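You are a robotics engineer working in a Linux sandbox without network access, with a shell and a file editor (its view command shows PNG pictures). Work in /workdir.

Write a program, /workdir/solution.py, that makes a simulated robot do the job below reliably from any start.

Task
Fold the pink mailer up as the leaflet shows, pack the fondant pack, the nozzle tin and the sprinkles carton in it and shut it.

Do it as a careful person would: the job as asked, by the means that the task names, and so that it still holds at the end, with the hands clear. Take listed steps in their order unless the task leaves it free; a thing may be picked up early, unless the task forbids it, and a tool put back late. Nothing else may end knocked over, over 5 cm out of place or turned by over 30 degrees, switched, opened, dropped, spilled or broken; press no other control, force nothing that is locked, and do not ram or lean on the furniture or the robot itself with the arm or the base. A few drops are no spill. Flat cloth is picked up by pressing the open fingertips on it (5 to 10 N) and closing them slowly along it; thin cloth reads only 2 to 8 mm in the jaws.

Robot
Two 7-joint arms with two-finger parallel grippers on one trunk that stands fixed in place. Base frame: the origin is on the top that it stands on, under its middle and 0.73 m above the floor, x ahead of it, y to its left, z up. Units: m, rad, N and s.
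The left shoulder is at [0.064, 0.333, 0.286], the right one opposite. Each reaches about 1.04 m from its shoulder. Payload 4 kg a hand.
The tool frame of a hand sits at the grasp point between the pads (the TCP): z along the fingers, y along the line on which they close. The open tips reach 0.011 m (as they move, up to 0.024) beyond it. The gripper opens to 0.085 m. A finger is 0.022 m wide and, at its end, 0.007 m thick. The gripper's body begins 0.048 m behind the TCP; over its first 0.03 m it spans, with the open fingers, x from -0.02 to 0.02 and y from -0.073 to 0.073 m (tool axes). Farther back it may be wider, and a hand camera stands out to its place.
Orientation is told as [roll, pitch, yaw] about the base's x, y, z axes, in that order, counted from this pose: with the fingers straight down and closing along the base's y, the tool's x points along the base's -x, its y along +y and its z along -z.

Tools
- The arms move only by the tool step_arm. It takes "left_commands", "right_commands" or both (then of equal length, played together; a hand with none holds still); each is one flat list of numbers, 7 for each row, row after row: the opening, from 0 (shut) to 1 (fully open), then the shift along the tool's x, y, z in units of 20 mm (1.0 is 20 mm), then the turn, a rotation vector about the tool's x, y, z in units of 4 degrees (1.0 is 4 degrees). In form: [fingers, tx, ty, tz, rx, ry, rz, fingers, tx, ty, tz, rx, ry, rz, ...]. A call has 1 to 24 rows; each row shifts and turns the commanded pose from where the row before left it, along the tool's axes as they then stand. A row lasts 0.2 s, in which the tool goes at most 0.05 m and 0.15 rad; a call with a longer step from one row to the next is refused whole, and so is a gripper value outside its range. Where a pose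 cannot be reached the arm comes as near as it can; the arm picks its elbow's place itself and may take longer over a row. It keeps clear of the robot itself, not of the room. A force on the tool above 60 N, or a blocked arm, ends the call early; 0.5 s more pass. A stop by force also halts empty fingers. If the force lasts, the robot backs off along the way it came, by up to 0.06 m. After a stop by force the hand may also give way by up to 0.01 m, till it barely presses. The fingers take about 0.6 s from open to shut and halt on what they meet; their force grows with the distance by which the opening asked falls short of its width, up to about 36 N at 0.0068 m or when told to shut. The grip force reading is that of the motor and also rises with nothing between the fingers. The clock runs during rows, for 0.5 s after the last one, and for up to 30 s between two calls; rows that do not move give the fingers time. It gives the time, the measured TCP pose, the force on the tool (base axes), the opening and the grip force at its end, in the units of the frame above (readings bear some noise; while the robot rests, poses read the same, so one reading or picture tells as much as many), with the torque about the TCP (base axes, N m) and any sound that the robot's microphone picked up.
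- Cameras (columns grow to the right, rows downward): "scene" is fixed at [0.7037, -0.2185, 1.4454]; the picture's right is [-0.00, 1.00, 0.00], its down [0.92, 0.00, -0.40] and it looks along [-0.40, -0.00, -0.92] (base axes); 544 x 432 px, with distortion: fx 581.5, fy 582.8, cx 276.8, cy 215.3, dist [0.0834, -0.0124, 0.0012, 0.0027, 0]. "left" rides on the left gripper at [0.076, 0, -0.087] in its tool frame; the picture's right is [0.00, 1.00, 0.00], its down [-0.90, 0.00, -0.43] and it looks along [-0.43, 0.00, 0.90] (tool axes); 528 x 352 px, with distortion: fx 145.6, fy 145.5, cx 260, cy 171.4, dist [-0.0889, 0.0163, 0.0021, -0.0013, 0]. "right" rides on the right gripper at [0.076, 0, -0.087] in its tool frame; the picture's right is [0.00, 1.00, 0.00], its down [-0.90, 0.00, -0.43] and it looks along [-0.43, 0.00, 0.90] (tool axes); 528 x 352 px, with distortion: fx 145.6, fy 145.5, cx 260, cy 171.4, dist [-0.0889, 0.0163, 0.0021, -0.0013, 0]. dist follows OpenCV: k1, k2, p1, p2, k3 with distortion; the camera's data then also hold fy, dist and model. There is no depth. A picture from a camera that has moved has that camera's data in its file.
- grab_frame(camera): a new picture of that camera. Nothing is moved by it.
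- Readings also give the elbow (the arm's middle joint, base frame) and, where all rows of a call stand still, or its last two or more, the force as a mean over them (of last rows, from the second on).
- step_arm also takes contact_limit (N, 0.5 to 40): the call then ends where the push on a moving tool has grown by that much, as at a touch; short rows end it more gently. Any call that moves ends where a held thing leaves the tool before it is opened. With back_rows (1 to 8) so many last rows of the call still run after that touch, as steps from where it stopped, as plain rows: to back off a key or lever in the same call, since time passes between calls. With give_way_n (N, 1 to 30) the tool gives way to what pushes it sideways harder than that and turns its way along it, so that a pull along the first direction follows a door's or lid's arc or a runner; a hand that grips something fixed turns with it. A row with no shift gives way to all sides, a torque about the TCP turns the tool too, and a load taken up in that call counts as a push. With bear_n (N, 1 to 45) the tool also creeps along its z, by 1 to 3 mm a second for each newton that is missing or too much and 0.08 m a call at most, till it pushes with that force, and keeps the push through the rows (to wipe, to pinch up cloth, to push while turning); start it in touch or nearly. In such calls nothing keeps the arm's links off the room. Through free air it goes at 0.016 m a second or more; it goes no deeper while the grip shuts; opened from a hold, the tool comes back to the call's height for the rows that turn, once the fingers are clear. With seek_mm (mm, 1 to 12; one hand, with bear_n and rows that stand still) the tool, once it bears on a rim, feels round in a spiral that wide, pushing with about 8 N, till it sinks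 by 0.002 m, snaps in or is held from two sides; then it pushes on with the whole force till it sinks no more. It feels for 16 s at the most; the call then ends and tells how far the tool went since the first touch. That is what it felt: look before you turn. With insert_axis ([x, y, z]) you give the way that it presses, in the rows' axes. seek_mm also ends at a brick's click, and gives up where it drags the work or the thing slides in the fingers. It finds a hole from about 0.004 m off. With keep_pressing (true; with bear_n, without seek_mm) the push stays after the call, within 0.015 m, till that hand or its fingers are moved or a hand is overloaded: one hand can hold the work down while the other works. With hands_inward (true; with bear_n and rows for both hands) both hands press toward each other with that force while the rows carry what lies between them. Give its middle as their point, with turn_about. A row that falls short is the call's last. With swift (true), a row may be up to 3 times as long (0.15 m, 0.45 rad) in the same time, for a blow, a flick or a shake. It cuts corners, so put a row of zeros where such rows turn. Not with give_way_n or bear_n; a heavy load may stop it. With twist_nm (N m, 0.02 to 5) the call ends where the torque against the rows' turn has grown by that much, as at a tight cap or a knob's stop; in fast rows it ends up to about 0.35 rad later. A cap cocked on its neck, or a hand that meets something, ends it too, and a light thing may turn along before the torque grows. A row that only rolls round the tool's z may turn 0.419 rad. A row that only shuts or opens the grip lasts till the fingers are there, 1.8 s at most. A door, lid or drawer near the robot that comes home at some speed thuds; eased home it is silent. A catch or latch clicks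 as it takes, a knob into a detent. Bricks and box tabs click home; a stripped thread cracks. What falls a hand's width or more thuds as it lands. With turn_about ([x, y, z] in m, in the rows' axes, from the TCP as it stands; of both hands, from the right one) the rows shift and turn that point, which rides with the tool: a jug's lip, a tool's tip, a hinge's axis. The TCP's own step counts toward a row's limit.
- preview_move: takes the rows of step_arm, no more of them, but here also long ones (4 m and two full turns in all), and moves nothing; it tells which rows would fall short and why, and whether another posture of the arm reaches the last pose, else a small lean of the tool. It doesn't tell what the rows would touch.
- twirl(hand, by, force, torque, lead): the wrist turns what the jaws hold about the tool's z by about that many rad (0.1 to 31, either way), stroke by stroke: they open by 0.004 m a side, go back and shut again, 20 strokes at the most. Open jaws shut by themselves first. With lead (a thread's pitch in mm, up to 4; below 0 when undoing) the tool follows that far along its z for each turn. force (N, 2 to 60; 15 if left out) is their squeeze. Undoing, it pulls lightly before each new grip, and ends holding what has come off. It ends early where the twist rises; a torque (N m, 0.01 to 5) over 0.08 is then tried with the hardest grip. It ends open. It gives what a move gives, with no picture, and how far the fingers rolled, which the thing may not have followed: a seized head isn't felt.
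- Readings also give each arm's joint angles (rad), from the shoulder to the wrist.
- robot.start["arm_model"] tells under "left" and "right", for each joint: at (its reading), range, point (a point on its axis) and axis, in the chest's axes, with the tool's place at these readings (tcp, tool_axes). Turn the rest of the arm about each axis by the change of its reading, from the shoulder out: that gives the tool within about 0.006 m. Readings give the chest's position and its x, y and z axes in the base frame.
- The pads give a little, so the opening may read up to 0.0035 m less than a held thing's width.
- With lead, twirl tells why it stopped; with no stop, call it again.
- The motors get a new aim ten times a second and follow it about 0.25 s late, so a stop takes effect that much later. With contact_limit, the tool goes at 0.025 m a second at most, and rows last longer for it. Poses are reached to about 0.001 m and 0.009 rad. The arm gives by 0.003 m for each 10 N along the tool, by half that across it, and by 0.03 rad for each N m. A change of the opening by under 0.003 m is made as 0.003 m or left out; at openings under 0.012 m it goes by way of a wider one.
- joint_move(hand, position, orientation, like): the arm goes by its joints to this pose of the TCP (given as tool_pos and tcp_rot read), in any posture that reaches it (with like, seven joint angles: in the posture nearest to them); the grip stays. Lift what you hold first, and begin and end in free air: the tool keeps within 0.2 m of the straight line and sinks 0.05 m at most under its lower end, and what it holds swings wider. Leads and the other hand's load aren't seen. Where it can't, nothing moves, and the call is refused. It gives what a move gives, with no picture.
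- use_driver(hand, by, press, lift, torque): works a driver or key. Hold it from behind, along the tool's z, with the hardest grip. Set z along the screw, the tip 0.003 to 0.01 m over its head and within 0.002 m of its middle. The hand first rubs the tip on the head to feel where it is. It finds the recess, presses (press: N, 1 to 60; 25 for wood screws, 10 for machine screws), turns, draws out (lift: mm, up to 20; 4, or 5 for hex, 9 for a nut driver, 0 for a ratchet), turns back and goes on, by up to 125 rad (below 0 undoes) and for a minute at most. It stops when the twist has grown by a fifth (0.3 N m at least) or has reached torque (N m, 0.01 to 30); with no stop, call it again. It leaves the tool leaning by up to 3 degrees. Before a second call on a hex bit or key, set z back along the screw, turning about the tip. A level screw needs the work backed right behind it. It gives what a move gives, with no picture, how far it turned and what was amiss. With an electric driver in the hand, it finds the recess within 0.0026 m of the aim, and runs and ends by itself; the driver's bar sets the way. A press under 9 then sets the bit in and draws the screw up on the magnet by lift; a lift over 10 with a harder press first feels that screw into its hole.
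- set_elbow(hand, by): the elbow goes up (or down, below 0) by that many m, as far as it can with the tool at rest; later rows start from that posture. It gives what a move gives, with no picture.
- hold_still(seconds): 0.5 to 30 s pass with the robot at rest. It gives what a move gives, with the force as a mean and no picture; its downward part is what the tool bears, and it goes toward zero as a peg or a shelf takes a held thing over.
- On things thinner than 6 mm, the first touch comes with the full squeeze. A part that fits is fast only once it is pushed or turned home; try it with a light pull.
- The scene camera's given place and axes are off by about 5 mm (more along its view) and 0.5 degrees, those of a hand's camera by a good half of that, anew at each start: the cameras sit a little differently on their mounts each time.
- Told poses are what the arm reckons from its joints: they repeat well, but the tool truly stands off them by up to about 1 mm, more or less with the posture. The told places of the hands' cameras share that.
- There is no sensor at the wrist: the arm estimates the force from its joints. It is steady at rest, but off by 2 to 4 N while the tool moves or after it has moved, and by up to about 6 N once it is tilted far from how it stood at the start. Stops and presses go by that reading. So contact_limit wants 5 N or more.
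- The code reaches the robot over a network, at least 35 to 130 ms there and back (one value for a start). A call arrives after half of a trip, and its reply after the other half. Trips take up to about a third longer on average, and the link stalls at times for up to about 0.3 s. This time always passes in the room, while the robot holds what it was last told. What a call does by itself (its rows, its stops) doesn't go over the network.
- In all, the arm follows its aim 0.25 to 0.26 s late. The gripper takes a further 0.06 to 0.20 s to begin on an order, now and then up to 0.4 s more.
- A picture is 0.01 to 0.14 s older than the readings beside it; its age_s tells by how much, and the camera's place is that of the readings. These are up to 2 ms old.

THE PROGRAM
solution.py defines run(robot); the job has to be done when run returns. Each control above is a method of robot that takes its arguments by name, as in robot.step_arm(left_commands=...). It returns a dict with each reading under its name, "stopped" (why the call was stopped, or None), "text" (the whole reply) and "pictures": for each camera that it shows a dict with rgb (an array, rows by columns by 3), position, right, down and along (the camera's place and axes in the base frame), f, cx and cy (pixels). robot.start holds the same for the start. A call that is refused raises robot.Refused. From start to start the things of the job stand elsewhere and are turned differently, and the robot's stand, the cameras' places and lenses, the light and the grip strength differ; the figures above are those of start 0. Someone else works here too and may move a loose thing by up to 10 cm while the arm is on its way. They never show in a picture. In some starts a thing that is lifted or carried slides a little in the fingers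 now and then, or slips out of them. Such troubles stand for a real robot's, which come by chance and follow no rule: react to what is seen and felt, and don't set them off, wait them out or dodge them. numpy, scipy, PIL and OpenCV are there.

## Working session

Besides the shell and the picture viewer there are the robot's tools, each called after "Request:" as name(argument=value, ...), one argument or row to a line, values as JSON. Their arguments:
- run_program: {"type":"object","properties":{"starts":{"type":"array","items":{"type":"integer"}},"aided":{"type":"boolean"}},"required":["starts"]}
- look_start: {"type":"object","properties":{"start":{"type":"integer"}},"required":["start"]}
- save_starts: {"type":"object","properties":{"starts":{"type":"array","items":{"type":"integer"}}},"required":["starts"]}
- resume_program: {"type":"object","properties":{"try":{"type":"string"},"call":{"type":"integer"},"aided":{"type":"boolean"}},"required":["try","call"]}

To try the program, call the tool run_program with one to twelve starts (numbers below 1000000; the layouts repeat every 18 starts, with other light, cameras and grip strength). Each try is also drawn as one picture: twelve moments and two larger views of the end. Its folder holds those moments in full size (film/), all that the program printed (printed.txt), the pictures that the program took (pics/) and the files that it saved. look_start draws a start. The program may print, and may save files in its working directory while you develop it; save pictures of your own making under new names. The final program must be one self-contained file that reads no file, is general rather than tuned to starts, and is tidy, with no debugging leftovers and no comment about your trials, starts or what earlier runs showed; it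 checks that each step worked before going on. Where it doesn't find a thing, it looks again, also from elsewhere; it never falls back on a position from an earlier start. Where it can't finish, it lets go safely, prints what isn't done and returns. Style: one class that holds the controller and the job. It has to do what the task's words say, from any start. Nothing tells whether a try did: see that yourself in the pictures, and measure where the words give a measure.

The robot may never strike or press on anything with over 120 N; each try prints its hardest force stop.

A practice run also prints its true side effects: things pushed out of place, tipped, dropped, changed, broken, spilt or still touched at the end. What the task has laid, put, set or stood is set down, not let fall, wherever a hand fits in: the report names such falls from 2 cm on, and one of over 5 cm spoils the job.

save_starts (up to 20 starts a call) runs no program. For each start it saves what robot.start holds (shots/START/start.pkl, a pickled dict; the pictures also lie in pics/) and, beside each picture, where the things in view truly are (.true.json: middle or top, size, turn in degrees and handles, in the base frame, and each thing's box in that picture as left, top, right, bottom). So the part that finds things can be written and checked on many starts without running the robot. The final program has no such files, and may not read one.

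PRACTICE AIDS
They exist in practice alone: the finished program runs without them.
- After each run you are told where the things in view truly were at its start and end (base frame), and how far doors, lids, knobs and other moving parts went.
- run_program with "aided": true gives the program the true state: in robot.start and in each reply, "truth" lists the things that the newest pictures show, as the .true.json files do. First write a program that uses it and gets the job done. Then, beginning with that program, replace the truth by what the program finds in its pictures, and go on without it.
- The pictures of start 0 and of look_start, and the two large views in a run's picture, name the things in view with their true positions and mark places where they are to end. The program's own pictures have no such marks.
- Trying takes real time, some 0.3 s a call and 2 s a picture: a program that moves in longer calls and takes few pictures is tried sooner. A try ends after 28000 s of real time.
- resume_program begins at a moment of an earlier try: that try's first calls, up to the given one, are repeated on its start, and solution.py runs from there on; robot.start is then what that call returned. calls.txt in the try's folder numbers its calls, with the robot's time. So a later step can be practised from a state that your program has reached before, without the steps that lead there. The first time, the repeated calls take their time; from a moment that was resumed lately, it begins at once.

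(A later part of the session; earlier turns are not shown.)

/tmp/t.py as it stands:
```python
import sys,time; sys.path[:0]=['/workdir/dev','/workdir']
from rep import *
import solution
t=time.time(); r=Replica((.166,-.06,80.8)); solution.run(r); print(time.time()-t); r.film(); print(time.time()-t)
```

```bash
cd /workdir; cat dev/lib.py; cat dev/st.py
```

```text
import re, time
import numpy as np
from scipy.spatial.transform import Rotation as Rot
np.set_printoptions(precision=3, suppress=True, linewidth=200)
R0 = np.diag([-1., 1., -1.])
HANDS = ('left', 'right')
SIDE = {'left': 1, 'right': -1}
OTHER = {'left': 'right', 'right': 'left'}
rad = np.radians
def unit(v):
    v = np.asarray(v, float); return v / np.linalg.norm(v)
def tf(p=(0, 0, 0), R=np.eye(3)):
    T = np.eye(4); T[:3, :3] = R; T[:3, 3] = p; return T
def turn(axis, deg, about=(0, 0, 0)):
    R = Rot.from_rotvec(unit(axis) * rad(deg)).as_matrix(); a = np.asarray(about, float)
    return tf(a - R @ a, R)
def tip_z(gap): return .024 - .057 + np.sqrt(.057 ** 2 - (gap / 2 - .0057) ** 2)
def aim(point, cam, lean=(0, 0), gap=0., x=0., y=0.):
    """point in mm; cam = direction of the camera in degrees; lean = degrees toward the frame's x and y; gap, x, y in mm."""
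    z = -unit([np.tan(rad(lean[0])), np.tan(rad(lean[1])), 1])
    ey = unit(np.cross(z, [np.cos(rad(cam)), np.sin(rad(cam)), 0]))
    R = np.column_stack([np.cross(ey, z), ey, z])
    return tf(np.array(point) / 1000 - R @ [x / 1000, y / 1000, tip_z(gap / 1000)], R)
class Dev:
    def __init__(s, robot):
        s.r = robot; s.clicks = 0; s.last = {}; s.T = {}; s.fresh = set(); s.take(robot.start)
        s.cmd = {h: s.pose(h) for h in HANDS}
        s.gap = {h: min(85., s.last[h + '_opening'] * 1000) for h in HANDS}
        s.B = np.eye(4)
    def take(s, rep):
        s.clicks += rep.get('text', '').lower().count('click')
        s.last.update(rep); tr = rep.get('truth')
        if tr:
            s.fresh = {t['name'] for t in tr}
            for t in tr: s.T[t['name']] = t
        return rep
    def pose(s, h): return tf(s.last[h + '_tool_pos'], Rot.from_euler('xyz', s.last[h + '_tcp_rot']).as_matrix() @ R0)
    def force(s, h): return s.B[:3, :3].T @ s.last[h + '_ft_force']
    def here(s, h): return np.linalg.inv(s.B) @ s.cmd[h]
    def play(s, v=200, w=37, world=False, **kw):
        """left/right: list of poses or (pose, gap) in the box frame. v mm/s, w deg/s."""
        ways = {h: kw.pop(h) for h in HANDS if h in kw}
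        ways = {h: (k if isinstance(k, list) else [k]) for h, k in ways.items()}
        marks = {h: [(s.cmd[h], s.gap[h])] for h in ways}
        for i in range(max(map(len, ways.values()))):
            goal = {}; n = 1
            for h, k in ways.items():
                g = k[i] if i < len(k) else None; A, gap = marks[h][-1]
                if isinstance(g, tuple): g, gap = g
                goal[h] = (A if g is None else g if world else s.B @ g, gap)
                D = np.linalg.inv(A) @ goal[h][0]
                n = max(n, int(np.ceil(max(np.linalg.norm(D[:3, 3]) * 5000 / v, np.degrees(Rot.from_matrix(D[:3, :3]).magnitude()) * 5 / w) - 1e-6)))
            for h in ways:
                A = marks[h][-1][0]; G, gap = goal[h]; rv = Rot.from_matrix(A[:3, :3].T @ G[:3, :3]).as_rotvec()
                marks[h] += [(tf(A[:3, 3] + (G[:3, 3] - A[:3, 3]) * t, A[:3, :3] @ Rot.from_rotvec(rv * t).as_matrix()), gap) for t in np.arange(1, n + 1) / n]
        return s.send({h: m[1:] for h, m in marks.items()}, **kw)
    def send(s, marks, **kw):
        while marks[next(iter(marks))]:
            rows = {}
            for h, m in marks.items():
                A = s.cmd[h]; rows[h + '_commands'] = []
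                for G, gap in m[:24]:
                    D = np.linalg.inv(A) @ G; A = G
                    rows[h + '_commands'] += [float(x) for x in (gap / 85, *(D[:3, 3] / .02), *(Rot.from_matrix(D[:3, :3]).as_rotvec() / rad(4)))]
            rep = s.take(s.r.step_arm(**rows, **kw)); ex = extra(rep)
            if ex: print('   ~', ex)
            if rep['stopped']:
                for h in marks: s.cmd[h] = s.pose(h)
                if 'held thing' not in rep['stopped']: return False
                k = int(re.search(r'row (\d+)', rep['stopped']).group(1)) - 1
                for h in marks: s.gap[h] = marks[h][k][1]
                if not s.play(world=True, **{h: m[k][0] for h, m in marks.items()}): return False
                marks = {h: m[k + 1:] for h, m in marks.items()}; continue
            for h, m in marks.items(): s.cmd[h], s.gap[h] = m[:24][-1]
            marks = {h: m[24:] for h, m in marks.items()}
        return True
    def swing(s, h, T, n=6):
        """Poses from the hand's place to T (box frame) that roll the wrist the way its last joint allows."""
        def split(A):
            lean = np.cross([0, 0, -1], A[:3, 2]); lean *= np.arccos(np.clip(-A[2, 2], -1, 1)) / max(np.linalg.norm(lean), 1e-9)
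            x = Rot.from_rotvec(-lean).apply(A[:3, 0]); wrist = A[:3, 3] - .309 * A[:3, 2]
            return lean, np.arctan2(x[1], x[0]), np.arctan2(wrist[1] - SIDE[h] * .33, wrist[0] - .06)
        A, G = s.cmd[h], s.B @ T; (l0, c0, a0), (l1, c1, a1) = split(A), split(G)
        now = -SIDE[h] * s.last[h + '_joint angles'][6] - (a1 - a0)
        roll = (now + c1 - c0 + np.pi) % (2 * np.pi) - np.pi - now
        return [np.linalg.inv(s.B) @ tf(A[:3, 3] + (G[:3, 3] - A[:3, 3]) * t, Rot.from_rotvec(l0 + (l1 - l0) * t).as_matrix() @ Rot.from_euler('z', c0 + roll * t).as_matrix() @ np.diag([1, -1, -1])) for t in np.arange(1, n + 1) / n]
    def travel(s, **goals): return s.play(w=42, v=240, **{h: s.swing(h, T) for h, T in goals.items()})
    def jump(s, h, T, cam=None):
        p, R = T[:3, 3], T[:3, :3]; k = -SIDE[h]
        wr = p - .309 * R[:, 2]; az = np.arctan2(wr[1] + k * .33, wr[0] - .06)
        q7 = (np.arctan2(R[1, 0], R[0, 0]) - az + np.pi) % (2 * np.pi) - np.pi
        like = [k * az, .3, 0, 1.7, 0, 1.1, k * q7]
        rep = s.take(s.r.joint_move(hand=h, position=[float(x) for x in p], orientation=[float(x) for x in Rot.from_matrix(R @ R0).as_euler('xyz')], like=[float(x) for x in like]))
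        s.cmd[h] = T
        if rep['stopped']: print('STOP', rep['stopped']); s.cmd[h] = s.pose(h)
    def grip(s, **gaps):
        for h, g in gaps.items(): s.gap[h] = g
        rep = s.take(s.r.step_arm(**{h + '_commands': [g / 85, 0, 0, 0, 0, 0, 0] for h, g in gaps.items()}))
        if extra(rep): print('   ~', extra(rep))
    def wait(s, t):
        ex = extra(s.take(s.r.hold_still(seconds=t)))
        if ex: print('   ~', ex)
    def snap(s, cam): return s.take(s.r.grab_frame(camera=cam))['pictures'][cam]
    def shift(s, h, d): return tf(np.array(d) / 1000) @ s.here(h)
    def press(s, h, n):
        for i in range(5):
            f = s.force(h)[2]
            if f > n - 5: break
            s.play(**{h: s.shift(h, (0, 0, -min(3, (n - f) / 5)))})
    def locate(s, cam='scene'):
        if cam: s.snap(cam)
        m = s.T['pink mailer']; a = rad(m['yaw'])
        for n, k, o in (('front wall', -1, 0), ('back wall', 1, 0), ('left outer wall', 1, -1), ('right outer wall', -1, -1)):
            if 'pink mailer ' + n in s.fresh:
                x = k * np.array(s.T['pink mailer ' + n]['axis']); a = np.arctan2(x[1], x[0]) + o * np.pi / 2; break
        s.B = tf([*m['centre'][:2], 0]) @ turn([0, 0, 1], np.degrees(a))
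        print('  box', m['centre'], round(np.degrees(a), 1), 'tilt', m.get('tilt'), 'fresh' if 'pink mailer' in s.fresh else 'OLD')
    def st(s, tag=''):
        o = []
        for h in HANDS:
            e = (np.linalg.inv(s.B) @ s.pose(h))[:3, 3] - s.here(h)[:3, 3]
            o.append(f"{h[0]} err{np.round(e*1000,1)} F{np.round(s.force(h),0)} o{s.last[h+'_opening']*1000:.1f}")
        print(f"{tag} t{s.last['time']:.0f}", *o)
    def ang(s, tag='', *cams):
        A = {}
        for cam in cams or ['scene']:
            s.snap(cam); A.update({''.join(w[0] for w in n[12:].split()) if n[12:] != 'lid' else 'lid': s.T[n]['now'] for n in sorted(s.fresh) if abs(s.T[n].get('now', 0)) > 1.5})
        m = s.T['pink mailer']
        print('  >>', tag, m['centre'], m['yaw'], m.get('tilt'), ' '.join(f'{k}={v:g}' for k, v in A.items()))
def extra(rep):
    return [l for l in rep['text'].split('\n') if not l.startswith(('left_', 'right_', 'chest', 'time', 'left joints', 'right joints', 'stops so far'))]
def polar(h, r, a, off=0.):
    """(outward distance, height) of a point r along a flap that is folded by a degrees, off mm outside its middle plane."""
    a = rad(a); return h + r * np.cos(a) + off * np.sin(a), 1.5 + r * np.sin(a) - off * np.cos(a)
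def hand(d, k): return 'left' if k * d.B[1, 0] > 0 else 'right'
def out(k): return 90 - 90 * k
def up(T, z): return tf((0, 0, z / 1000)) @ T
def holder(k, u, lean=20): return aim((k * u, 62, 3), out(k), (k * lean, 0), gap=68, x=11)
def bear(d, h, T):
    d.play(**{h: up(T, -8)}, v=40); d.press(h, 28)
def flap(length, r, top):
    """(outward distance from the hinge, height) of the pushing edge of a finger that lifts a flat flap and folds it over."""
    lift = [((length - 7) * np.cos(rad(a)), length * np.sin(rad(a)) - a * .1) for a in (0, 4, 8, 14, 20, 26, 32, 38, 44)]
    return lift, [(length * .45, length * .75)] + [polar(0, r, a, 1.5) for a in np.linspace(80, top, 7)]
def front(d, k=1, top=148):
    H, P = hand(d, -k), hand(d, k)
    tip = lambda s, z, lean=0: aim((k * 25, -56.5 - s, z), out(k), (k * lean, 0), y=-7 * k)
    G = holder(-k, 5)
    d.grip(**{H: 68, P: 0})
    d.travel(**{H: up(G, 70), P: tip(65, 70)})
    d.play(**{H: up(G, 5), P: tip(65, 8)}); bear(d, H, G)
    lift, over = flap(57.5, 45, top)
    d.play(**{P: [tip(65, -2), tip(50.5, -2)]}, v=40); d.st('push')
    d.play(**{P: [tip(*p) for p in lift]}); d.ang('44', P)
    d.play(**{P: [tip(*p, min(20, 7 * i)) for i, p in enumerate(over)]}); d.wait(3); d.st('top'); d.ang('top', P)
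    d.play(**{P: [tip(*p, 20) for p in over[:0:-2]] + [tip(25, 80, 20)], H: [None] * 4 + [up(G, 80)]}); d.ang('rest', P)
def wall_pinch(k, u, gap=0): return aim((k * u, -56.5, 26), out(k), (k * 12, 0))
def place(d, k, goal):
    P = hand(d, k); G = wall_pinch(k, 35); d.grip(**{P: 44})
    d.travel(**{P: up(G, 45)}); d.play(**{P: G}); d.grip(**{P: 0}); d.st('pinch')
    d.B = goal; d.play(**{P: G}, v=80, w=20); d.grip(**{P: 40}); d.play(**{P: up(G, 50)})
def ear(d, k, top=152):
    P = hand(d, k)
    def tip(a, z=25, r=36):
        c, s = np.cos(rad(a)), np.sin(rad(a)); h = 11 * abs(s) + 7 * abs(c) + 1.5
        return aim((k * (100 + r * c + h * s), -61 + r * s - h * c, z), out(k))
    d.grip(**{P: 0}); d.travel(**{P: tip(-25, 80)})
    d.play(**{P: [tip(-25)] + [tip(a) for a in np.linspace(0, top, 9)]}); d.wait(3); d.ang('ear top', P)
    d.play(**{P: [tip(120), tip(85), tip(85, 80)]}); d.ang('ear rest', P)
def back_ear(d, k, top=152):
    P = hand(d, k)
    tip = lambda s, z: aim((k * (100 + s), 78, z), -90, (0, -8), y=7 * k)
    lift, over = flap(50, 38, top)
    d.travel(**{P: tip(58, 80)}); d.play(**{P: tip(58, 8)})
    d.play(**{P: [tip(58, -1), tip(43, -1)]}, v=40); d.st('push')
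    d.play(**{P: [tip(*p) for p in lift]}); d.ang('44', P)
    d.play(**{P: [tip(*p) for p in over]}); d.wait(3); d.ang('back ear top', P)
    d.play(**{P: [tip(*p) for p in over[:0:-2]] + [tip(20, 80)]}); d.ang('rest', P)
def ears(d, k):
    H = hand(d, -k); G = holder(-k, 45, 8)
    d.grip(**{H: 68}); d.travel(**{H: up(G, 70), hand(d, k): aim((k * 150, -80, 80), out(k))}); d.play(**{H: up(G, 5)}); bear(d, H, G)
    ear(d, k); back_ear(d, k); inner(d, k)
    d.play(**{H: up(G, 70)})
def raise_back(d, k, top=88):
    def grasp(k, a0, a):
        c, s = np.cos(rad(a0)), np.sin(rad(a0))
        return turn([1, 0, 0], a - a0, (0, .0565, .0015)) @ aim((k * 100, 56.5 + 27 * c - 26 * s, 1.5 + 27 * s + 26 * c - 7), -90, (0, -3))
    back = lambda T, z: T @ tf((0, 0, -z / 1000))
    A = np.linspace(0, top, 4); P, Q = hand(d, k), hand(d, -k)
    d.grip(**{P: 34, Q: 34}); d.travel(**{P: up(grasp(k, 0, 0), 60), Q: up(grasp(-k, A[1], A[1]), 60)})
    for i in range(3):
        G = grasp(k, A[i], A[i]); d.play(**{P: [up(G, 50), G]}); d.grip(**{P: 0})
        if i: d.grip(**{Q: 34}); d.play(**{Q: back(d.here(Q), 60)})
        d.play(**{P: [up(grasp(k, A[i], a), -1) for a in np.linspace(A[i], A[i + 1], 5)[1:]]}, w=25); d.st('stroke'); d.ang('stroke', Q)
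        k, P, Q = -k, Q, P
def inner(d, k):
    P = hand(d, k)
    tip = lambda u, z: aim((k * u, 5, z), -90, (-k * np.interp(u, (165, 200), (0, 6)), 0), y=k * 7)
    lift, over = flap(57, 45, 90)
    d.travel(**{P: tip(232, 80)}); d.play(**{P: tip(232, 8)})
    d.play(**{P: [tip(232, -1), tip(215, -1)]}, v=40); d.st('push')
    d.play(**{P: [tip(165 + s, z) for s, z in lift]}); d.ang('44', P)
    d.play(**{P: [tip(*p) for p in ((189, 46), (170, 46), (150, 40), (134, 28), (128, 14), (128, 6))]}, v=120); d.wait(3); d.st('inner'); d.ang('inner top', P)
    d.play(**{P: [tip(134, 30), tip(165, 80)]}); d.ang('inner rest', P)
def roll(d, k):
    P = hand(d, k)
    back = lambda u, z: aim((k * u, 8, z), -90, (k * 6, -9), y=k * 7)
    pad = lambda u, z, gap, lean: (aim((k * u, 8, z), -90, (k * lean, -9), gap=gap, y=-k * gap / 2), gap)
    d.grip(**{P: 0}); d.travel(**{P: back(182, 90)}); d.play(**{P: back(182, 10)})
    d.play(**{P: [back(178, 2), back(162, 2)]}, v=50); d.st('push')
    d.play(**{P: [back(103 + 59 * np.cos(rad(a)), 2 + 62 * np.sin(rad(a)) - a * .1) for a in (5, 12, 20, 30, 40, 50)]}, v=120); d.ang('50', P)
    d.play(**{P: [back(128, 48), back(105, 48)]}, v=120); d.wait(2.5); d.st('outer'); d.ang('outer', P)
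    d.play(**{P: [back(150, 48), back(160, 95)]}); d.grip(**{P: 85}); d.ang('outer rest', P)
    d.play(**{P: [pad(156, 90, 85, 15), pad(156, 34, 85, 15)]}); d.play(**{P: [pad(130, 42, 85, 15), pad(104.5, 53, 85, 15)]}, v=100); d.ang('caught', P)
    d.play(**{P: [pad(104.5, 53, 65, 15), pad(104.5, 53, 45, 15), pad(104.5, 38, 42, 8), pad(104.5, 26, 34, 0), pad(104.5, 20, 24, 0)]}, v=60); d.st('down'); d.ang('down', P)
    d.play(**{P: [pad(104.5, 20, 16, 0), (pad(104.5, 20, 10, 0)[0], 0)]}, v=30); d.wait(1.5); d.st('shut'); d.ang('shut', P)
    for i in range(5):
        d.play(**{P: d.shift(P, (0, 0, -3))}); d.wait(1); d.st('seat'); d.ang('seat', P)
        if d.force(P)[2] > 38 or d.T['pink mailer ' + ('right' if k > 0 else 'left') + ' wall top']['now'] > 80: break
def ready(d):
    B = d.B; d.B = np.eye(4)
    d.travel(left=aim((370, 170, 180), 90), right=aim((370, -170, 180), -90)); d.B = B
def drag(d, goal):
    for i in range(4):
        e = np.array(goal) - d.B[:2, 3]
        if np.linalg.norm(e) < .015: return
        h = 'left' if d.B[1, 3] < 0 else 'right'; k = 1 if hand(d, 1) == h else -1
        G = aim((0, -30 * np.sign(d.B[1, 0]), 3), out(k)); d.grip(**{h: 0})
        d.travel(**{h: up(G, 60)}); d.play(**{h: up(G, 5)}); d.play(**{h: up(G, -5)}, v=40); d.st('press')
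        d.play(world=True, v=100, **{h: tf((*(e * 1.15), 0)) @ d.cmd[h]}); d.st('dragged')
        d.play(**{h: d.shift(h, (0, 0, 90))}); d.locate(h); ready(d)
def lift_outer(d, k):
    P = hand(d, k)
    back = lambda u, z: aim((k * u, 8, z), -90, (k * 6, -9), y=k * 7)
    d.grip(**{P: 0}); d.travel(**{P: back(182, 90)}); d.play(**{P: back(182, 10)})
    d.play(**{P: [back(178, 2), back(162, 2)]}, v=50); d.st('push')
    d.play(**{P: [back(103 + 59 * np.cos(rad(a)), 2 + 62 * np.sin(rad(a)) - a * .1) for a in (5, 12, 20, 30, 40, 50)]}, v=120); d.wait(2); d.ang('50', P)
    d.play(**{P: [back(175, 45), back(175, 70)]}); d.ang('rest', P)
def prop(k, u, z, psi, gap=64, lean=15):
    """The front finger's inner corner at (u, z) on the outer wall."""
    T = aim((k * u, -42, z), out(-k), (0, -lean), gap=gap, x=11, y=-k * (gap / 2 + 3.5))
    return turn([0, 0, 1], k * psi, (k * u / 1000, -.042, 0)) @ T
def seat(d, k):
    P = hand(d, k); name = 'pink mailer ' + ('right' if k > 0 else 'left')
    d.grip(**{P: 64}); d.travel(**{P: prop(k, 180, 70, -5)})
    d.play(**{P: [prop(k, 180, 14, -5), prop(k, 160, 20, -5), prop(k, 147, 32, -5), prop(k, 128, 46, -5), prop(k, 104.5, 54, -5)]}, v=120); d.st('up'); d.ang('up', P)
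    d.play(**{P: prop(k, 104.5, 54, 15)}); d.ang('over', P)
    for u, z, psi in ((104.5, 46, 15), (106, 42, 21), (108, 38, 27), (108, 35, 29), (108, 32, 30), (108, 29, 30), (108, 27, 30), (108, 25, 30), (108, 24, 30)):
        d.play(**{P: prop(k, u, z, psi)}, v=30); d.wait(2); d.st('seat'); d.ang('seat', P)
        if d.force(P)[2] > 50 or d.T[name + ' wall top']['now'] > 86: break
    d.play(**{P: [prop(k, 108, 56, 25), prop(k, 130, 80, 15)]}, v=60); d.ang('free', P)
def seat(d, k):
    P = hand(d, k); name = 'pink mailer ' + ('right' if k > 0 else 'left')
    pad = lambda u, z, gap, lean, v=8, fore=-9: (aim((k * u, v, z), -90, (k * lean, fore), gap=gap, y=-k * gap / 2), gap)
    d.grip(**{P: 85}); d.travel(**{P: pad(180, 80, 85, 20)[0]})
    d.play(**{P: [pad(180, 10, 85, 25)]}); d.ang('behind', P)
    d.play(**{P: [pad(160, 14, 85, 25), pad(144, 28, 85, 22), pad(128, 42, 85, 18), pad(104.5, 53, 85, 15)]}, v=100); d.st('caught'); d.ang('caught', P)
    d.play(**{P: [pad(104.5, 53, 65, 15), pad(104.5, 53, 45, 15), pad(104.5, 42, 40, 8), pad(104.5, 36, 32, 0)]}, v=60); d.st('down'); d.ang('down', P)
    d.play(**{P: [pad(104.5, 34, 24, 0), pad(104.5, 32, 18, 0, 15, -20), pad(104.5, 28, 14, 0, 25, -36)]}, v=60); d.grip(**{P: 14}); d.st('lean'); d.ang('lean', P)
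    for z in (20, 16, 12, 9, 6, 3, 1):
        d.play(**{P: pad(104.5, z, 14, 0, 25, -36)}, v=30); d.wait(1.5); d.st('seat'); d.ang('seat', P)
        if d.force(P)[2] > 45 or d.T[name + ' wall top']['now'] > 86: break
    d.grip(**{P: 0}); d.wait(1.5); d.st('squeeze'); d.ang('squeeze', P)
    d.grip(**{P: 22}); d.play(**{P: pad(110, 25, 22, 0, 25, -36)}, v=60); d.ang('free', P)
def push_outer(d, k):
    P = hand(d, k)
    back = lambda u, z: aim((k * u, 8, z), -90, (k * 8, -9), y=k * 7)
    d.play(**{P: [back(178, 6), back(158, 8), back(142, 20), back(125, 32), back(106, 38)]}, v=120); d.wait(2.5); d.st('outer'); d.ang('outer', P)
    d.play(**{P: [back(155, 36), back(160, 95)]}); d.ang('outer rest', P)
def seat(d, k):
    P = hand(d, k); name = 'pink mailer ' + ('right' if k > 0 else 'left')
    pad = lambda u, z, gap, lean, v=8, fore=-9: (aim((k * u, v, z), -90, (k * lean, fore), gap=gap, y=-k * gap / 2), gap)
    d.grip(**{P: 85}); d.play(**{P: [pad(156, 90, 85, 15), pad(156, 34, 85, 15)]})
    d.play(**{P: [pad(130, 42, 85, 15), pad(104.5, 53, 85, 15)]}, v=100); d.st('caught'); d.ang('caught', P)
    d.play(**{P: [pad(104.5, 53, 65, 15), pad(104.5, 53, 45, 15), pad(104.5, 42, 40, 8), pad(104.5, 36, 32, 0)]}, v=60); d.st('down'); d.ang('down', P)
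    d.play(**{P: [pad(104.5, 34, 24, 0), pad(105, 32, 18, 0, 15, -20), pad(106, 28, 15, 0, 25, -36)]}, v=60); d.grip(**{P: 15}); d.st('lean'); d.ang('lean', P)
    for z, u, g in ((20, 106, 15), (15, 106, 15), (11, 106, 18), (8, 106, 18), (5, 106, 18), (3, 106, 18), (1, 106, 18)):
        d.play(**{P: pad(u, z, g, 0, 25, -36)}, v=30); d.wait(1.5); d.st('seat'); d.ang('seat', P)
        if d.force(P)[2] > 42 or d.T[name + ' wall top']['now'] > 86: break
    for g in (0, 0, 22):
        d.grip(**{P: g}); d.wait(1.5); d.st('squeeze'); d.ang('squeeze', P)
    d.play(**{P: pad(110, 25, 22, 0, 25, -36)}, v=60); d.ang('free', P)
```

```bash
cd /workdir; cat dev/e26.py; cat runs/030_start8/printed.txt; ls runs/030_start8 runs/030_start8/pics; cat dev/mont.py; cat dev/cam.py
```

```text
def run(robot):
    d = Dev(robot); d.locate('left'); d.gap['right'] = 0
    k = 1; P = 'left'; d.gap[P] = 32
    pad = lambda u, z, gap, lean, v=8, fore=-9: (aim((k * u, v, z), -90, (k * lean, fore), gap=gap, y=-k * gap / 2), gap)
    d.B = tf((.316, -.0695, 0)) @ turn([0, 0, 1], 110.5)
    G = lambda z, u=100, b=0: turn([0, 1, 0], -k * b, (k * u / 1000, 0, (z + 42) / 1000)) @ aim((k * u, 30, z), -90, (0, -51))
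    tq = lambda: print('    torque', d.B[:3, :3].T @ d.last.get('left_wrist_torque', [0, 0, 0]))
    d.play(**{P: [pad(105, 38, 32, 0, 15, -25), pad(105, 42, 32, 0, 30, -51)]}, v=60)
    d.play(**{P: [pad(105, 42, 24, 0, 30, -51), (G(40), 14), (G(34), 0), (G(31), 0)]}, v=20); d.wait(1.5); d.st('pinch'); d.ang('pinch', P, 'right')
    d.grip(**{P: 15})
    for z in (26, 22, 19, 16):
        d.play(**{P: G(z)}, v=30); d.st(f'touch {z}')
        if d.force(P)[2] > 12: break
    d.ang('touch', P, 'right')
    d.play(**{P: [(G(z), 20), (G(z, 99, 9), 20)]}, v=30, w=15); d.wait(1); d.st('rolled'); tq(); d.ang('rolled', P, 'right')
    for i in range(6):
        if d.force(P)[2] < 44: z -= 3.5
        d.play(**{P: G(z, 98.5, 9)}, v=30); d.wait(1); d.st(f'seat {z}'); tq(); d.ang('seat', P, 'right')
        if d.clicks: break
    d.play(**{P: G(42, 100, 0)}, v=60); d.st('free'); d.ang('free', P, 'right')
  box [0.325, -0.072, 0.002] -253.7 tilt 0 fresh
pinch t274 l err[-0.   0.3  5.8] F[-1.  1. 14.] o13.9 r err[ 1.4 -0.3  0. ] F[ 0. -0.  6.] o2.7
  >> pinch [0.313, -0.068, 0.002] 112.0 0 lbe=88.1 lfe=85.4 liw=88.5 lwt=10.3 rbe=90 rfe=89.9 riw=123.6 row=90.4 rwt=46.8
touch 26 t277 l err[-1.   0.1  3.2] F[-2. -1.  9.] o16.7 r err[ 1.5 -0.3  0. ] F[ 0. -0.  6.] o2.7
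touch 22 t278 l err[-0.9 -0.1  6.2] F[-0. -0. 16.] o16.3 r err[ 1.5 -0.3  0. ] F[ 0. -0.  6.] o2.7
  >> touch [0.313, -0.068, 0.002] 112.0 0 lbe=88.1 lfe=85.4 liw=88.5 lwt=10.3 rbe=90 rfe=89.9 riw=123 row=90.4 rwt=46.1
rolled t282 l err[-1.9 -0.2  4.4] F[-5.  2. 12.] o20.1 r err[ 1.6 -0.4  0. ] F[ 0. -0.  6.] o2.7
    torque [-0.25 -0.44 -0.15]
  >> rolled [0.313, -0.068, 0.002] 112.0 0 lbe=88.2 lfe=85.4 liw=88.5 lwt=10.2 rbe=90 rfe=89.9 riw=121.7 row=90.4 rwt=53
seat 18.5 t284 l err[-2.  -0.6  6.6] F[-1.  1. 18.] o20.4 r err[ 1.6 -0.4  0. ] F[ 0. -0.  6.] o2.7
    torque [-0.533 -0.484  0.01 ]
  >> seat [0.313, -0.068, 0.002] 112.0 0 lbe=88.2 lfe=85.4 liw=88.5 lwt=10.2 rbe=90.1 rfe=90.3 riw=117.4 row=90.4 rwt=57.4
seat 15.0 t287 l err[-2.1 -0.7  9.7] F[-2.  0. 25.] o20.7 r err[ 1.5 -0.3  0. ] F[ 0. -0.  5.] o2.7
    torque [-0.764 -0.558  0.   ]
  >> seat [0.313, -0.068, 0.002] 112.0 0 lbe=88.2 lfe=85.4 liw=88.5 lwt=10.2 rbe=90 rfe=90.4 riw=115.2 row=90.4 rwt=59.5
seat 11.5 t290 l err[-2.5 -0.9 12.3] F[-1.  0. 31.] o21.1 r err[ 1.5 -0.3  0. ] F[ 0. -0.  6.] o2.7
    torque [-1.052 -0.557 -0.02 ]
  >> seat [0.313, -0.068, 0.002] 112.0 0 lbe=88.2 lfe=85.4 liw=88.5 lwt=10.2 rbe=90 rfe=90.4 riw=110 row=90.4 rwt=64.9
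seat 8.0 t293 l err[-2.6 -1.1 14.7] F[-2. -0. 37.] o21.8 r err[ 1.5 -0.3  0. ] F[ 0. -0.  5.] o2.7
    torque [-1.396 -0.621 -0.04 ]
  >> seat [0.313, -0.068, 0.002] 112.0 0 lbe=88.2 lfe=85.4 liw=88.5 lwt=10.2 rbe=89.8 rfe=89.9 riw=105.7 row=90.3 rwt=69.3
seat 4.5 t296 l err[-2.9 -1.4 18.1] F[-0.  0. 45.] o21.1 r err[ 1.4 -0.3  0. ] F[-0. -0.  5.] o2.7
    torque [-1.642 -0.593  0.03 ]
  >> seat [0.313, -0.068, 0.002] 112.0 0 lbe=88.2 lfe=85.4 liw=88.5 lwt=10.2 rbe=90 rfe=90.1 riw=105.8 row=90.4 rwt=69.2
seat 4.5 t298 l err[-2.9 -1.4 18. ] F[-0.  0. 45.] o21.1 r err[ 1.3 -0.4  0. ] F[-0. -0.  5.] o2.7
    torque [-1.663 -0.563  0.03 ]
  >> seat [0.313, -0.068, 0.002] 112.0 0 lbe=88.2 lfe=85.4 liw=88.5 lwt=10.2 rbe=90 rfe=90.1 riw=105.8 row=90.4 rwt=69.2
   ~ ['stopped in row 3 (left hand): the held thing left the tool; the commanded pose is now the measured one']
free t302 l err[ 0.9  1.  -0.7] F[-3.  1. -2.] o18.7 r err[ 1.7 -0.6  0.5] F[ 0. -0.  2.] o2.7
  >> free [0.312, -0.067, 0.002] 112.0 0 lbe=87.5 lfe=85.4 liw=88.5 lwt=10.2 rbe=89.5 rfe=89.4 riw=114.7 row=89.6 rwt=49.8
runs/030_start8:
calls.txt
film
film.png
pics
printed.txt
solution.py

runs/030_start8/pics:
237_left.json
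237_left.png
238_left.json
238_left.png
242_left.json
242_left.png
243_right.json
243_right.png
247_left.json
247_left.png
248_right.json
248_right.png
252_left.json
252_left.png
253_right.json
253_right.png
256_left.json
256_left.png
257_right.json
257_right.png
260_left.json
260_left.png
261_right.json
261_right.png
264_left.json
264_left.png
265_right.json
265_right.png
268_left.json
268_left.png
269_right.json
269_right.png
272_left.json
272_left.png
273_right.json
273_right.png
277_left.json
277_left.png
278_right.json
278_right.png
282_left.json
282_left.png
283_right.json
283_right.png
import sys
from PIL import Image, ImageDraw
# usage: mont.py out cols scale files...
out,cols,sc=sys.argv[1],int(sys.argv[2]),float(sys.argv[3]); fs=sys.argv[4:]
ims=[Image.open(f).convert('RGB') for f in fs]
w=int(max(i.width for i in ims)*sc); h=int(max(i.height for i in ims)*sc)
W=Image.new('RGB',(w*cols,h*((len(ims)+cols-1)//cols)))
for j,i in enumerate(ims):
    i=i.resize((int(i.width*sc),int(i.height*sc)),Image.LANCZOS); ImageDraw.Draw(i).text((3,3),fs[j].split('/')[-1],fill=(255,255,0))
    W.paste(i,((j%cols)*w,(j//cols)*h))
W.save(out)
import json, numpy as np, cv2
class Cam:
    def __init__(s, d):
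        s.p=np.array(d['position'],float); R=np.array([d['right'],d['down'],d['along']],float)
        U,_,V=np.linalg.svd(R); s.R=U@V
        s.K=np.array([[d['f'],0,d['cx']],[0,d.get('fy',d['f']),d['cy']],[0,0,1.]]); s.d=np.array(d.get('dist',[0]*5),float)
    def proj(s,P):
        Q=(np.asarray(P,float)-s.p)@s.R.T; z=Q[...,2]; x=Q[...,0]/z; y=Q[...,1]/z; r=x*x+y*y; k1,k2,p1,p2,k3=s.d
        g=1+r*(k1+r*(k2+r*k3)); u=x*g+2*p1*x*y+p2*(r+2*x*x); v=y*g+p1*(r+2*y*y)+2*p2*x*y
        o=np.stack([s.K[0,0]*u+s.K[0,2],s.K[1,1]*v+s.K[1,2]],-1); o[(z<=0)|(r>(9 if s.K[0,0]<200 else 1))]=-1e4
        return o
    def ray(s,px):
        q=cv2.undistortPointsIter(np.array(px,float).reshape(-1,1,2),s.K,s.d,None,None,(3,50,1e-9)).reshape(-1,2)
        return np.c_[q,np.ones(len(q))]@s.R
    def hit(s,px,axis=2,val=0.):
        r=s.ray(px); return s.p+r*((val-s.p[axis])/r[:,axis])[:,None]
def load(base): return Cam(json.load(open(base+'.json'))), cv2.imread(base+'.png')
def ortho(cam,im,x0,x1,y0,y1,res,z=0.):
    X,Y=np.meshgrid(np.arange(x1,x0,-res),np.arange(y1,y0,-res),indexing='ij')
    m=cam.proj(np.stack([X,Y,np.full_like(X,z)],-1)).astype(np.float32)
    return cv2.remap(im,m[...,0],m[...,1],cv2.INTER_LINEAR)
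```

```bash
cd /workdir; cat dev/rep.py; cat dev/t.py
```

```text
"""Offline replica with the robot's API (truth only)."""
import numpy as np, mujoco, cv2, pickle
from scipy.spatial.transform import Rotation as Rot
R0 = np.diag([-1., 1., -1.])
def prism(pts, o):
    return ' '.join(f'{(x-o[0])/1000} {(y-o[1])/1000} {z}' for x, y in pts for z in (-.0015, .0015))
def rect(u0, u1, v0, v1): return [(u0, v0), (u1, v0), (u1, v1), (u0, v1)]
PARTS = [('front wall', None, (0, -56.5), (-1, 0, 0), 200, rect(-100, 100, -114, -57.5)), ('back wall', None, (0, 56.5), (1, 0, 0), 200, rect(-100, 100, 57.5, 114.3)),
         ('lid', 'back wall', (0, 114.3), (1, 0, 0), 184, rect(-92, 92, 114.3, 224)), ('tuck flap', 'lid', (0, 224), (1, 0, 0), 180, [(-90, 224), (90, 224), (90, 255), (75, 275), (-75, 275), (-90, 255)])]
for s, n in ((1, 'right'), (-1, 'left')):
    m = lambda P, k=1: [(s * u, k * v) for u, v in P]
    ear = [(100, 59.5), (150, 60), (150, 96), (126, 110), (100, 113)]
    PARTS += [(n + ' front ear', 'front wall', (s * 100, -86), (0, -s, 0), 54, m(ear, -1)), (n + ' back ear', 'back wall', (s * 100, 86), (0, -s, 0), 54, m(ear)),
              (n + ' outer wall', None, (s * 103, 0), (0, -s, 0), 113, m(rect(103, 161.3, -57, 57))), (n + ' wall top', n + ' outer wall', (s * 161.3, 0), (0, -s, 0), 108, m(rect(161.3, 168.2, -54, 54))),
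              (n + ' inner wall', n + ' wall top', (s * 168.2, 0), (0, -s, 0), 108, m([(168.2, -54), (223, -51), (223, 51), (168.2, 54)])),
              (n + ' lid wing', 'lid', (s * 92, 168), (0, -s, 0), 103, m([(92, 116), (105, 119), (118, 130), (131, 146), (139, 165), (139, 199), (92, 218)]))]
ITEMS = {'fondant pack': (.075, .042, .024, '.5 .3 .7 1'), 'nozzle tin': (.07, .04, .022, '.2 .7 .7 1'), 'sprinkles carton': (.072, .038, .025, '.9 .8 .1 1')}
def build(mu, muf, kind):
    assets = ''
    def body(parent, po):
        nonlocal assets; x = ''
        for n, p, o, ax, L, pts in PARTS:
            if p != parent: continue
            P = np.array(pts)
            if len(pts) == 4 and len(set(P[:, 1])) == 2:
                c = (P.mean(0) - o) / 1000; h = np.ptp(P, axis=0) / 2000; g = f'type="box" pos="{c[0]} {c[1]} 0" size="{h[0]} {h[1]} .0015"'
            else: assets += f'<mesh name="{n}" vertex="{prism(pts, o)}"/>'; g = f'type="mesh" mesh="{n}"'
            x += f'<body gravcomp=".9" name="{n}" pos="{(o[0]-po[0])/1000} {(o[1]-po[1])/1000} 0"><joint name="{n}" axis="{ax[0]} {ax[1]} 0" stiffness="{1.27*L/1000*(2.9 if 'top' in n else 1)}" range="-.09 3.3" limited="true" solreflimit=".004 1" frictionloss="{.05*L/1000}" damping="{(.25 if n in ("back wall", "lid") else .04)*L/1000}" armature="{1e-4*L/1000}"/><geom class="card" name="{n}" {g}/>{body(n, o)}</body>'
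        return x
    card = body(None, (0, 0)); hands = act = eq = ex = ''
    for h in ('left', 'right'):
        k = 2 if h == 'left' else 4; G = f'contype="{k}" conaffinity="{7-k}" friction="{muf} .004" rgba=".3 .3 .3 1" density="300"'
        f = ''
        for s in (1, -1):
            f += f'''<body pos="0 {s*.0132} -.0775" gravcomp="1"><joint name="{h}a{s}" axis="{s} 0 0" damping=".5" armature=".005"/><geom name="{h} link{s}" type="box" pos="0 {s*.0185} .022" size=".0195 .004 .028" euler="{-s*.699} 0 0" {G}/>
              <body pos="0 {s*.037} .044" gravcomp="1"><joint name="{h}b{s}" axis="{s} 0 0" armature=".002"/><geom name="{h} pad{s}" type="box" pos="0 {s*(.0462-.0502)} .02575" size=".011 .0036 .01875" {G} condim="4" solref=".004 1"/>
              <geom name="{h} follower{s}" type="box" pos="0 {s*.0095} -.002" size=".0135 .0125 .007" euler="{-s*.3} 0 0" {G}/>
              <body pos="0 {s*.018} -.0065" gravcomp="1"><joint name="{h}c{s}" axis="{s} 0 0" armature=".001"/><geom name="{h} coupler{s}" type="box" pos="0 {-s*.003} -.0236" size=".011 .0055 .029" euler="{-s*.128} 0 0" {G}/></body></body></body>'''
            eq += f'<joint joint1="{h}b{s}" joint2="{h}a{s}" polycoef="0 -1 0 0 0" solref=".004 1" solimp=".99 .999 .001"/><joint joint1="{h}c{s}" joint2="{h}a{s}" polycoef="0 1.02 0 0 0" solref=".004 1"/>'
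        eq += f'<joint joint1="{h}a-1" joint2="{h}a1" solref=".004 1" solimp=".99 .999 .001"/>'
        J = ''.join(f'<joint name="{h}{i}" type="{"slide" if i<3 else "hinge"}" axis="{" ".join("1" if j==i%3 else "0" for j in range(3))}" damping="{(2000,2000,3300,33,33,33)[i]*.1}" armature="{1 if i<3 else .02}"/>' for i in range(6))
        act += ''.join(f'<position joint="{h}{i}" kp="{(2000,2000,3300,33,33,33)[i]}"/>' for i in range(6)) + f'<position joint="{h}a1" kp="33" forcerange="-4 4"/>'
        hands += f'''<body name="{h}" gravcomp="1">{J}<body name="{h}tool" euler="0 3.14159265 0" gravcomp="1">
          <geom name="{h} palm" type="box" pos="0 0 -.074" size=".0195 .036 .026" {G}/><geom name="{h} body" type="cylinder" pos="0 0 -.16" size=".039 .06" {G}/>
          <geom name="{h} wrist" type="capsule" pos="0 0 -.27" size=".05 .045" {G}/><geom name="{h} box" type="box" pos="-.042 0 -.102" size=".012 .02 .018" {G}/>
          <geom name="{h} camera" type="box" pos=".08 0 -.099" size=".016 .017 .014" euler="0 -.44 0" {G}/><geom name="{h} stalk" type="box" pos=".05 0 -.112" size=".02 .006 .008" {G}/>
          <geom name="{h} module" type="box" pos=".06 0 -.157" size=".025 .046 .018" {G}/>{f}</body></body>'''
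    items = ''.join(f'<body name="{n}" pos="{i*.1} -.6 .02"><freejoint name="{n}"/><geom name="{n}" type="box" size="{a/2} {b/2} {c/2}" mass=".06" rgba="{col}" friction="{mu}" conaffinity="7"/></body>' for i, (n, (a, b, c, col)) in enumerate(ITEMS.items()))
    x0, x1 = (-.35, .36) if kind == 'A' else (-.06, .655)
    room = '<geom name="sill" type="box" pos=".57 0 .383" size=".103 1 .028" conaffinity="6" contype="0" rgba=".9 .9 .9 0"/>' if kind == 'B' else ''
    return f'''<mujoco><compiler angle="radian"/><option timestep=".002" integrator="implicitfast" cone="elliptic" impratio="10" noslip_iterations="4"><flag multiccd="enable"/></option>
    <default><geom solref=".004 1" solimp=".95 .99 .001"/><default class="card"><geom density="1700" friction="{mu}" rgba=".9 .55 .65 1" conaffinity="7"/></default></default><asset>{assets}</asset>
    <worldbody><geom name="table" type="box" pos="{(x0+x1)/2} 0 -.015" size="{(x1-x0)/2} .8 .015" friction="{mu}" rgba=".8 .8 .8 1" conaffinity="7"/>{room}
    <geom name="lbase" type="cylinder" pos=".06 .33 .17" size=".05 .17" contype="0" conaffinity="6" rgba="1 1 1 1"/><geom name="rbase" type="cylinder" pos=".06 -.33 .17" size=".05 .17" contype="0" conaffinity="6" rgba="1 1 1 1"/>
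    <geom name="foot" type="cylinder" pos=".02 0 .04" size=".047 .035" contype="0" conaffinity="6"/><geom name="bracket" type="box" pos=".03 0 .1" size=".06 .025 .02" contype="0" conaffinity="6"/><geom name="post" type="cylinder" pos=".02 0 .3" size=".025 .2" contype="0" conaffinity="6"/>
    <body name="floor" gravcomp=".9"><freejoint name="floor"/><geom class="card" name="floor" type="box" size=".103 .0565 .0015"/>{card}</body>{items}{hands}</worldbody><equality>{eq}</equality><actuator>{act}</actuator></mujoco>'''
def link(gap): return .699 - np.arcsin((gap / 2 - .0056) / .0575)
class Replica:
    class Refused(Exception): pass
    def __init__(s, pose=(.3, 0, 90), mu=.35, muf=.6, kind='A', items=None, err=(0, 0, 0), k=1.):
        s.m = m = mujoco.MjModel.from_xml_string(build(mu, muf, kind)); s.d = d = mujoco.MjData(m); s.kind = kind; s.err = np.array(err, float)
        q = lambda a: Rot.from_euler('z', a, degrees=True).as_quat()[[3, 0, 1, 2]]
        d.joint('floor').qpos[:] = [pose[0], pose[1], .0015, *q(pose[2])]
        for n, p in (items or {}).items(): d.joint(n).qpos[:] = [p[0], p[1], ITEMS[n][2] / 2, *q(p[2])]
        s.J = np.array([m.joint(p[0]).id for p in PARTS]); s.Q = m.jnt_qposadr[s.J]; s.names = [p[0] for p in PARTS]; m.jnt_stiffness[s.J] *= k
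        s.cmd = {}; s.gap = {}; s.latched = set(); s.seen = {}; s.frames = []; s.views = [(-60, 25, .55), (180, 10, .55)]; s.top = {}; s.warn = set()
        for h, y in (('left', .3), ('right', -.3)):
            s.cmd[h] = (np.array([.4, y, .27]), Rot.from_euler('z', np.pi).as_matrix() @ R0); s.gap[h] = .085
        s.eul = {h: np.array([0, 0, np.pi * (1 if h == 'left' else -1)]) for h in s.cmd}; s.snapto('left'); s.snapto('right'); s.sim(.3); s.start = s.reply(truth=True)
    def save(s): return pickle.dumps(dict(q=s.d.qpos.copy(), v=s.d.qvel.copy(), c=s.d.ctrl.copy(), t=s.d.time, sp=s.m.qpos_spring.copy(), k=s.m.jnt_stiffness.copy(), o={k: getattr(s, k) for k in ('cmd', 'gap', 'latched', 'eul')}))
    def load(s, b):
        b = pickle.loads(b); s.d.qpos[:] = b['q']; s.d.qvel[:] = b['v']; s.d.ctrl[:] = b['c']; s.d.time = b['t']; s.m.qpos_spring[:] = b['sp']; s.m.jnt_stiffness[:] = b['k']; s.__dict__.update(b['o'])
        mujoco.mj_forward(s.m, s.d); s.start = s.reply(truth=True)
    def preset(s, **angles):
        for n, a in angles.items():
            i = s.Q[s.names.index(n)]; s.d.qpos[i] = s.m.qpos_spring[i] = np.radians(a)
    def target(s, h, p, R):
        e = Rot.from_matrix(R @ R0).as_euler('XYZ'); e[2] += np.round((s.eul[h][2] - e[2]) / 2 / np.pi) * 2 * np.pi; s.eul[h] = e
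        return np.r_[p, e]
    def snapto(s, h):
        t = s.target(h, *s.cmd[h]); o = 0 if h == 'left' else 7; s.d.ctrl[o:o + 6] = t
        for i in range(6): s.d.joint(f'{h}{i}').qpos[0] = t[i]
    def sim(s, T, goal=None):
        m, d = s.m, s.d; n = round(T / .02); c0 = d.ctrl.copy(); goal = c0 if goal is None else goal; gg = np.array([link(s.gap['left']), link(s.gap['right'])])
        for i in range(n):
            g = d.ctrl[[6, 13]]; d.ctrl[:] = c0 + (goal - c0) * (i + 1) / n; d.ctrl[[6, 13]] = g + np.clip(gg + .1 * (np.array([s.gap['left'], s.gap['right']]) == 0) - g, -.027, .027)
            mujoco.mj_step(m, d, 10)
            a = d.qpos[s.Q]; sp = m.qpos_spring[s.Q]; t = .627 * (a - .122) - .04; m.qpos_spring[s.Q] = sp + np.maximum(0, t - sp) * .02 / 1.2
            for nme, x in zip(s.names, a): s.top[nme] = max(s.top.get(nme, -9), x)
            for sd, k in (('left', -1), ('right', 1)):
                if sd not in s.latched:
                    b = d.body(sd + ' inner wall'); f = d.body('floor'); tip = f.xmat.reshape(3, 3).T @ (b.xpos + b.xmat.reshape(3, 3) @ [k * .0565, 0, 0] - f.xpos)
                    if abs(k * tip[0] - .0961) < .002 and tip[2] < .004:
                        s.latched.add(sd); s.sound.append('click')
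                        for p in (' outer wall', ' wall top', ' inner wall'): j = s.J[s.names.index(sd + p)]; m.jnt_stiffness[j] = 5; m.qpos_spring[m.jnt_qposadr[j]] = np.pi / 2
            if i % 2 == 1:
                f6 = np.zeros(6)
                for j in range(d.ncon):
                    g1, g2 = d.contact.geom[j]; k = (m.geom_contype[g1] | m.geom_contype[g2])
                    if k & 6:
                        mujoco.mj_contactForce(m, d, j, f6); key = tuple(sorted((m.geom(g1).name, m.geom(g2).name))); s.seen[key] = max(s.seen.get(key, 0), f6[0])
    sound = []
    def pose(s, h): b = s.d.body(h + 'tool'); return b.xpos.copy(), b.xmat.reshape(3, 3).copy()
    def force(s, h): o = 0 if h == 'left' else 7; return -s.d.actuator_force[o:o + 3] + 0
    def truth(s):
        d = s.d; f = d.body('floor'); R = f.xmat.reshape(3, 3); E = Rot.from_euler('z', s.err[2], degrees=True).as_matrix(); o = np.r_[s.err[:2] / 1000, 0]
        T = [dict(name='pink mailer', centre=list(np.round(f.xpos + o, 4).tolist()), yaw=round(float(np.degrees(np.arctan2(R[1, 0], R[0, 0])) + s.err[2]), 1), tilt=round(float(np.degrees(np.arccos(min(1, R[2, 2])))), 1))]
        T += [dict(name='pink mailer ' + n, now=round(float(np.degrees(d.qpos[q])), 1), axis=list(E @ d.joint(n).xaxis)) for n, q in zip(s.names, s.Q)]
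        for n in ITEMS: b = d.body(n); T.append(dict(name=n, centre=np.round(b.xpos, 4).tolist(), yaw=float(np.degrees(np.arctan2(b.xmat[3], b.xmat[0]))), tilt=float(np.degrees(np.arccos(min(1, b.xmat[8]))))))
        return T
    def reply(s, truth=False, stopped=None):
        r = dict(time=s.d.time, stopped=stopped, text='time' + ''.join('\n' + x for x in s.sound), pictures={}); s.sound = []
        for h in s.cmd:
            p, R = s.pose(h); r[h + '_tool_pos'] = list(p); r[h + '_tcp_rot'] = list(Rot.from_matrix(R @ R0).as_euler('xyz')); r[h + '_ft_force'] = list(s.force(h))
            r[h + '_joint angles'] = [0] * 6 + [s.q7(h)]
            r[h + '_opening'] = max(0., 2 * (.0056 + .0575 * np.sin(.699 - s.d.joint(h + 'a1').qpos[0])))
        if truth: r['truth'] = s.truth()
        return r
    def q7(s, h):
        p, R = s.cmd[h]; k = 1 if h == 'left' else -1; w = p - .309 * R[:, 2]
        return -k * (-s.eul[h][2] * -1 + s.q0[h] - np.arctan2(w[1] - k * .33, w[0] - .06))
    q0 = {'left': -np.pi, 'right': np.pi}
    def check(s, h):
        if abs(s.q7(h)) > 2.95: s.warn.add(h + ' q7 limit')
        p, R = s.cmd[h]; k = 1 if h == 'left' else -1; w = p - .309 * R[:, 2]; v = w - [.06, k * .33, .286]; D = np.linalg.norm(v)
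        if D < .252: s.warn.add(f'{h} wrist near shoulder {D:.2f} at {p.round(2)}'[:30])
        if w[0] > .4: s.warn.add(f'{h} wrist x {w[0]:.2f}')
    def step_arm(s, left_commands=None, right_commands=None, contact_limit=None, **kw):
        C = {h: np.array(c).reshape(-1, 7) for h, c in (('left', left_commands), ('right', right_commands)) if c is not None}
        f0 = {h: s.force(h) for h in C}
        for i in range(len(next(iter(C.values())))):
            goal = s.d.ctrl.copy(); T = .2
            for h, c in C.items():
                p, R = s.cmd[h]; r = c[i]
                if np.linalg.norm(r[1:4]) > 2.5001 or np.linalg.norm(r[4:]) * np.radians(4) > (.4191 if abs(r[4]) + abs(r[5]) < 1e-6 else .1501): raise s.Refused('row too long')
                if not r[1:].any() and abs(r[0] * .085 - s.gap[h]) > .001: T = .8
                s.cmd[h] = (p + R @ r[1:4] * .02, R @ Rot.from_rotvec(r[4:] * np.radians(4)).as_matrix()); s.gap[h] = r[0] * .085
                o = 0 if h == 'left' else 7; goal[o:o + 6] = s.target(h, *s.cmd[h]); s.check(h)
            s.sim(T, goal)
            if s.every and s.d.time - s.lastshot > s.every: s.shot()
        s.sim(.1 if s.quick else .5)
        for h in s.cmd:
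            if np.linalg.norm(s.force(h)) > 60: s.warn.add(h + ' over 60 N')
        return s.reply()
    every = 0; lastshot = -9; quick = False
    def hold_still(s, seconds): s.sim(seconds); return s.reply()
    def joint_move(s, hand, position, orientation, like=None):
        s.cmd[hand] = (np.array(position), Rot.from_euler('xyz', orientation).as_matrix() @ R0); s.snapto(hand); s.check(hand); s.sim(.5); return s.reply()
    def grab_frame(s, camera):
        print('      contacts:', ', '.join(f'{a}/{b} {f:.0f}' for (a, b), f in s.seen.items() if f > .2 and not ('pad' in a + b and ('table' in a + b or 'floor' in a + b))).replace('left', 'L').replace('right', 'R'), sorted(s.warn) or '')
        s.seen = {}; s.warn = set()
        if not s.every: s.shot()
        return dict(truth=s.truth(), pictures={camera: None}, stopped=None, text='')
    def shot(s):
        s.lastshot = s.d.time
        if s.views: s.frames.append((s.d.time, s.d.qpos.copy()))
    def render(s, az, el, size, at=(0, .02, .07), W=300, H=240):
        m, d = s.m, s.d; f = d.body('floor'); yaw = np.arctan2(f.xmat[3], f.xmat[0]); c = f.xpos * [1, 1, 0] + Rot.from_euler('z', yaw).apply(at)
        a, e = np.radians(az) + yaw, np.radians(el); back = np.array([np.cos(a) * np.cos(e), np.sin(a) * np.cos(e), np.sin(e)]); rt = np.array([-np.sin(a), np.cos(a), 0]); up = np.cross(back, rt)
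        X, Y = np.meshgrid((np.arange(W) - W / 2) / W * size, (H / 2 - np.arange(H)) / W * size); V = (X[..., None] * rt + Y[..., None] * up - 2 * back).reshape(-1, 3)
        ids = np.zeros(W * H, np.int32); dist = np.zeros(W * H); N = np.zeros(W * H * 3); al = m.geom_rgba[:, 3].copy()
        for n in ('lbase', 'rbase', 'post', 'foot', 'bracket'): m.geom(n).rgba[3] = 0
        mujoco.mj_multiRay(m, d, c + 2 * back, V.ravel(), None, 1, -1, ids, dist, N, W * H, 10); m.geom_rgba[:, 3] = al
        sh = .55 + .45 * np.abs(N.reshape(-1, 3) @ (back * .5 + up * .7 + rt * .5)); im = (m.geom_rgba[ids, 2::-1] * sh[:, None] * 255); im[ids < 0] = 255
        im = im.reshape(H, W, 3); I = ids.reshape(H, W); im[1:][I[1:] != I[:-1]] *= .5; im[:, 1:][I[:, 1:] != I[:, :-1]] *= .5
        return np.ascontiguousarray(im.clip(0, 255).astype(np.uint8))
    def film(s, fn='/workdir/v/r.png', cols=6, most=12, **kw):
        T = []; F = s.frames[-most:] if not s.every else [s.frames[i] for i in np.unique(np.linspace(0, len(s.frames) - 1, most).astype(int))]
        q = s.d.qpos.copy()
        for t, qq in F:
            s.d.qpos[:] = qq; mujoco.mj_forward(s.m, s.d); T.append(np.vstack([s.render(*v, **kw) for v in s.views])); cv2.putText(T[-1], f'{t:.1f}', (3, 14), 0, .5, (0, 0, 255))
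        s.d.qpos[:] = q
        while len(T) % cols and len(T) > cols: T.append(T[0] * 0)
        cv2.imwrite(fn, np.vstack([np.hstack(T[i:i + cols]) for i in range(0, len(T), cols)]))
import sys,time; sys.path[:0]=['/workdir/dev','/workdir']
from rep import *
import solution
kw=eval('dict('+(sys.argv[1] if len(sys.argv)>1 else '')+')'); f=kw.pop('film',{}); views=kw.pop('views',None); every=kw.pop('every',0)
r=Replica(**kw); r.every=every
if views: r.views=views
solution.run(r); r.film(**f)
```

```bash
cd /workdir; python3 dev/mont.py v/m.png 2 1.6 runs/030_start8/pics/243_right.png runs/030_start8/pics/273_right.png runs/030_start8/pics/242_left.png runs/030_start8/pics/272_left.png
```

```text
(no output)
```

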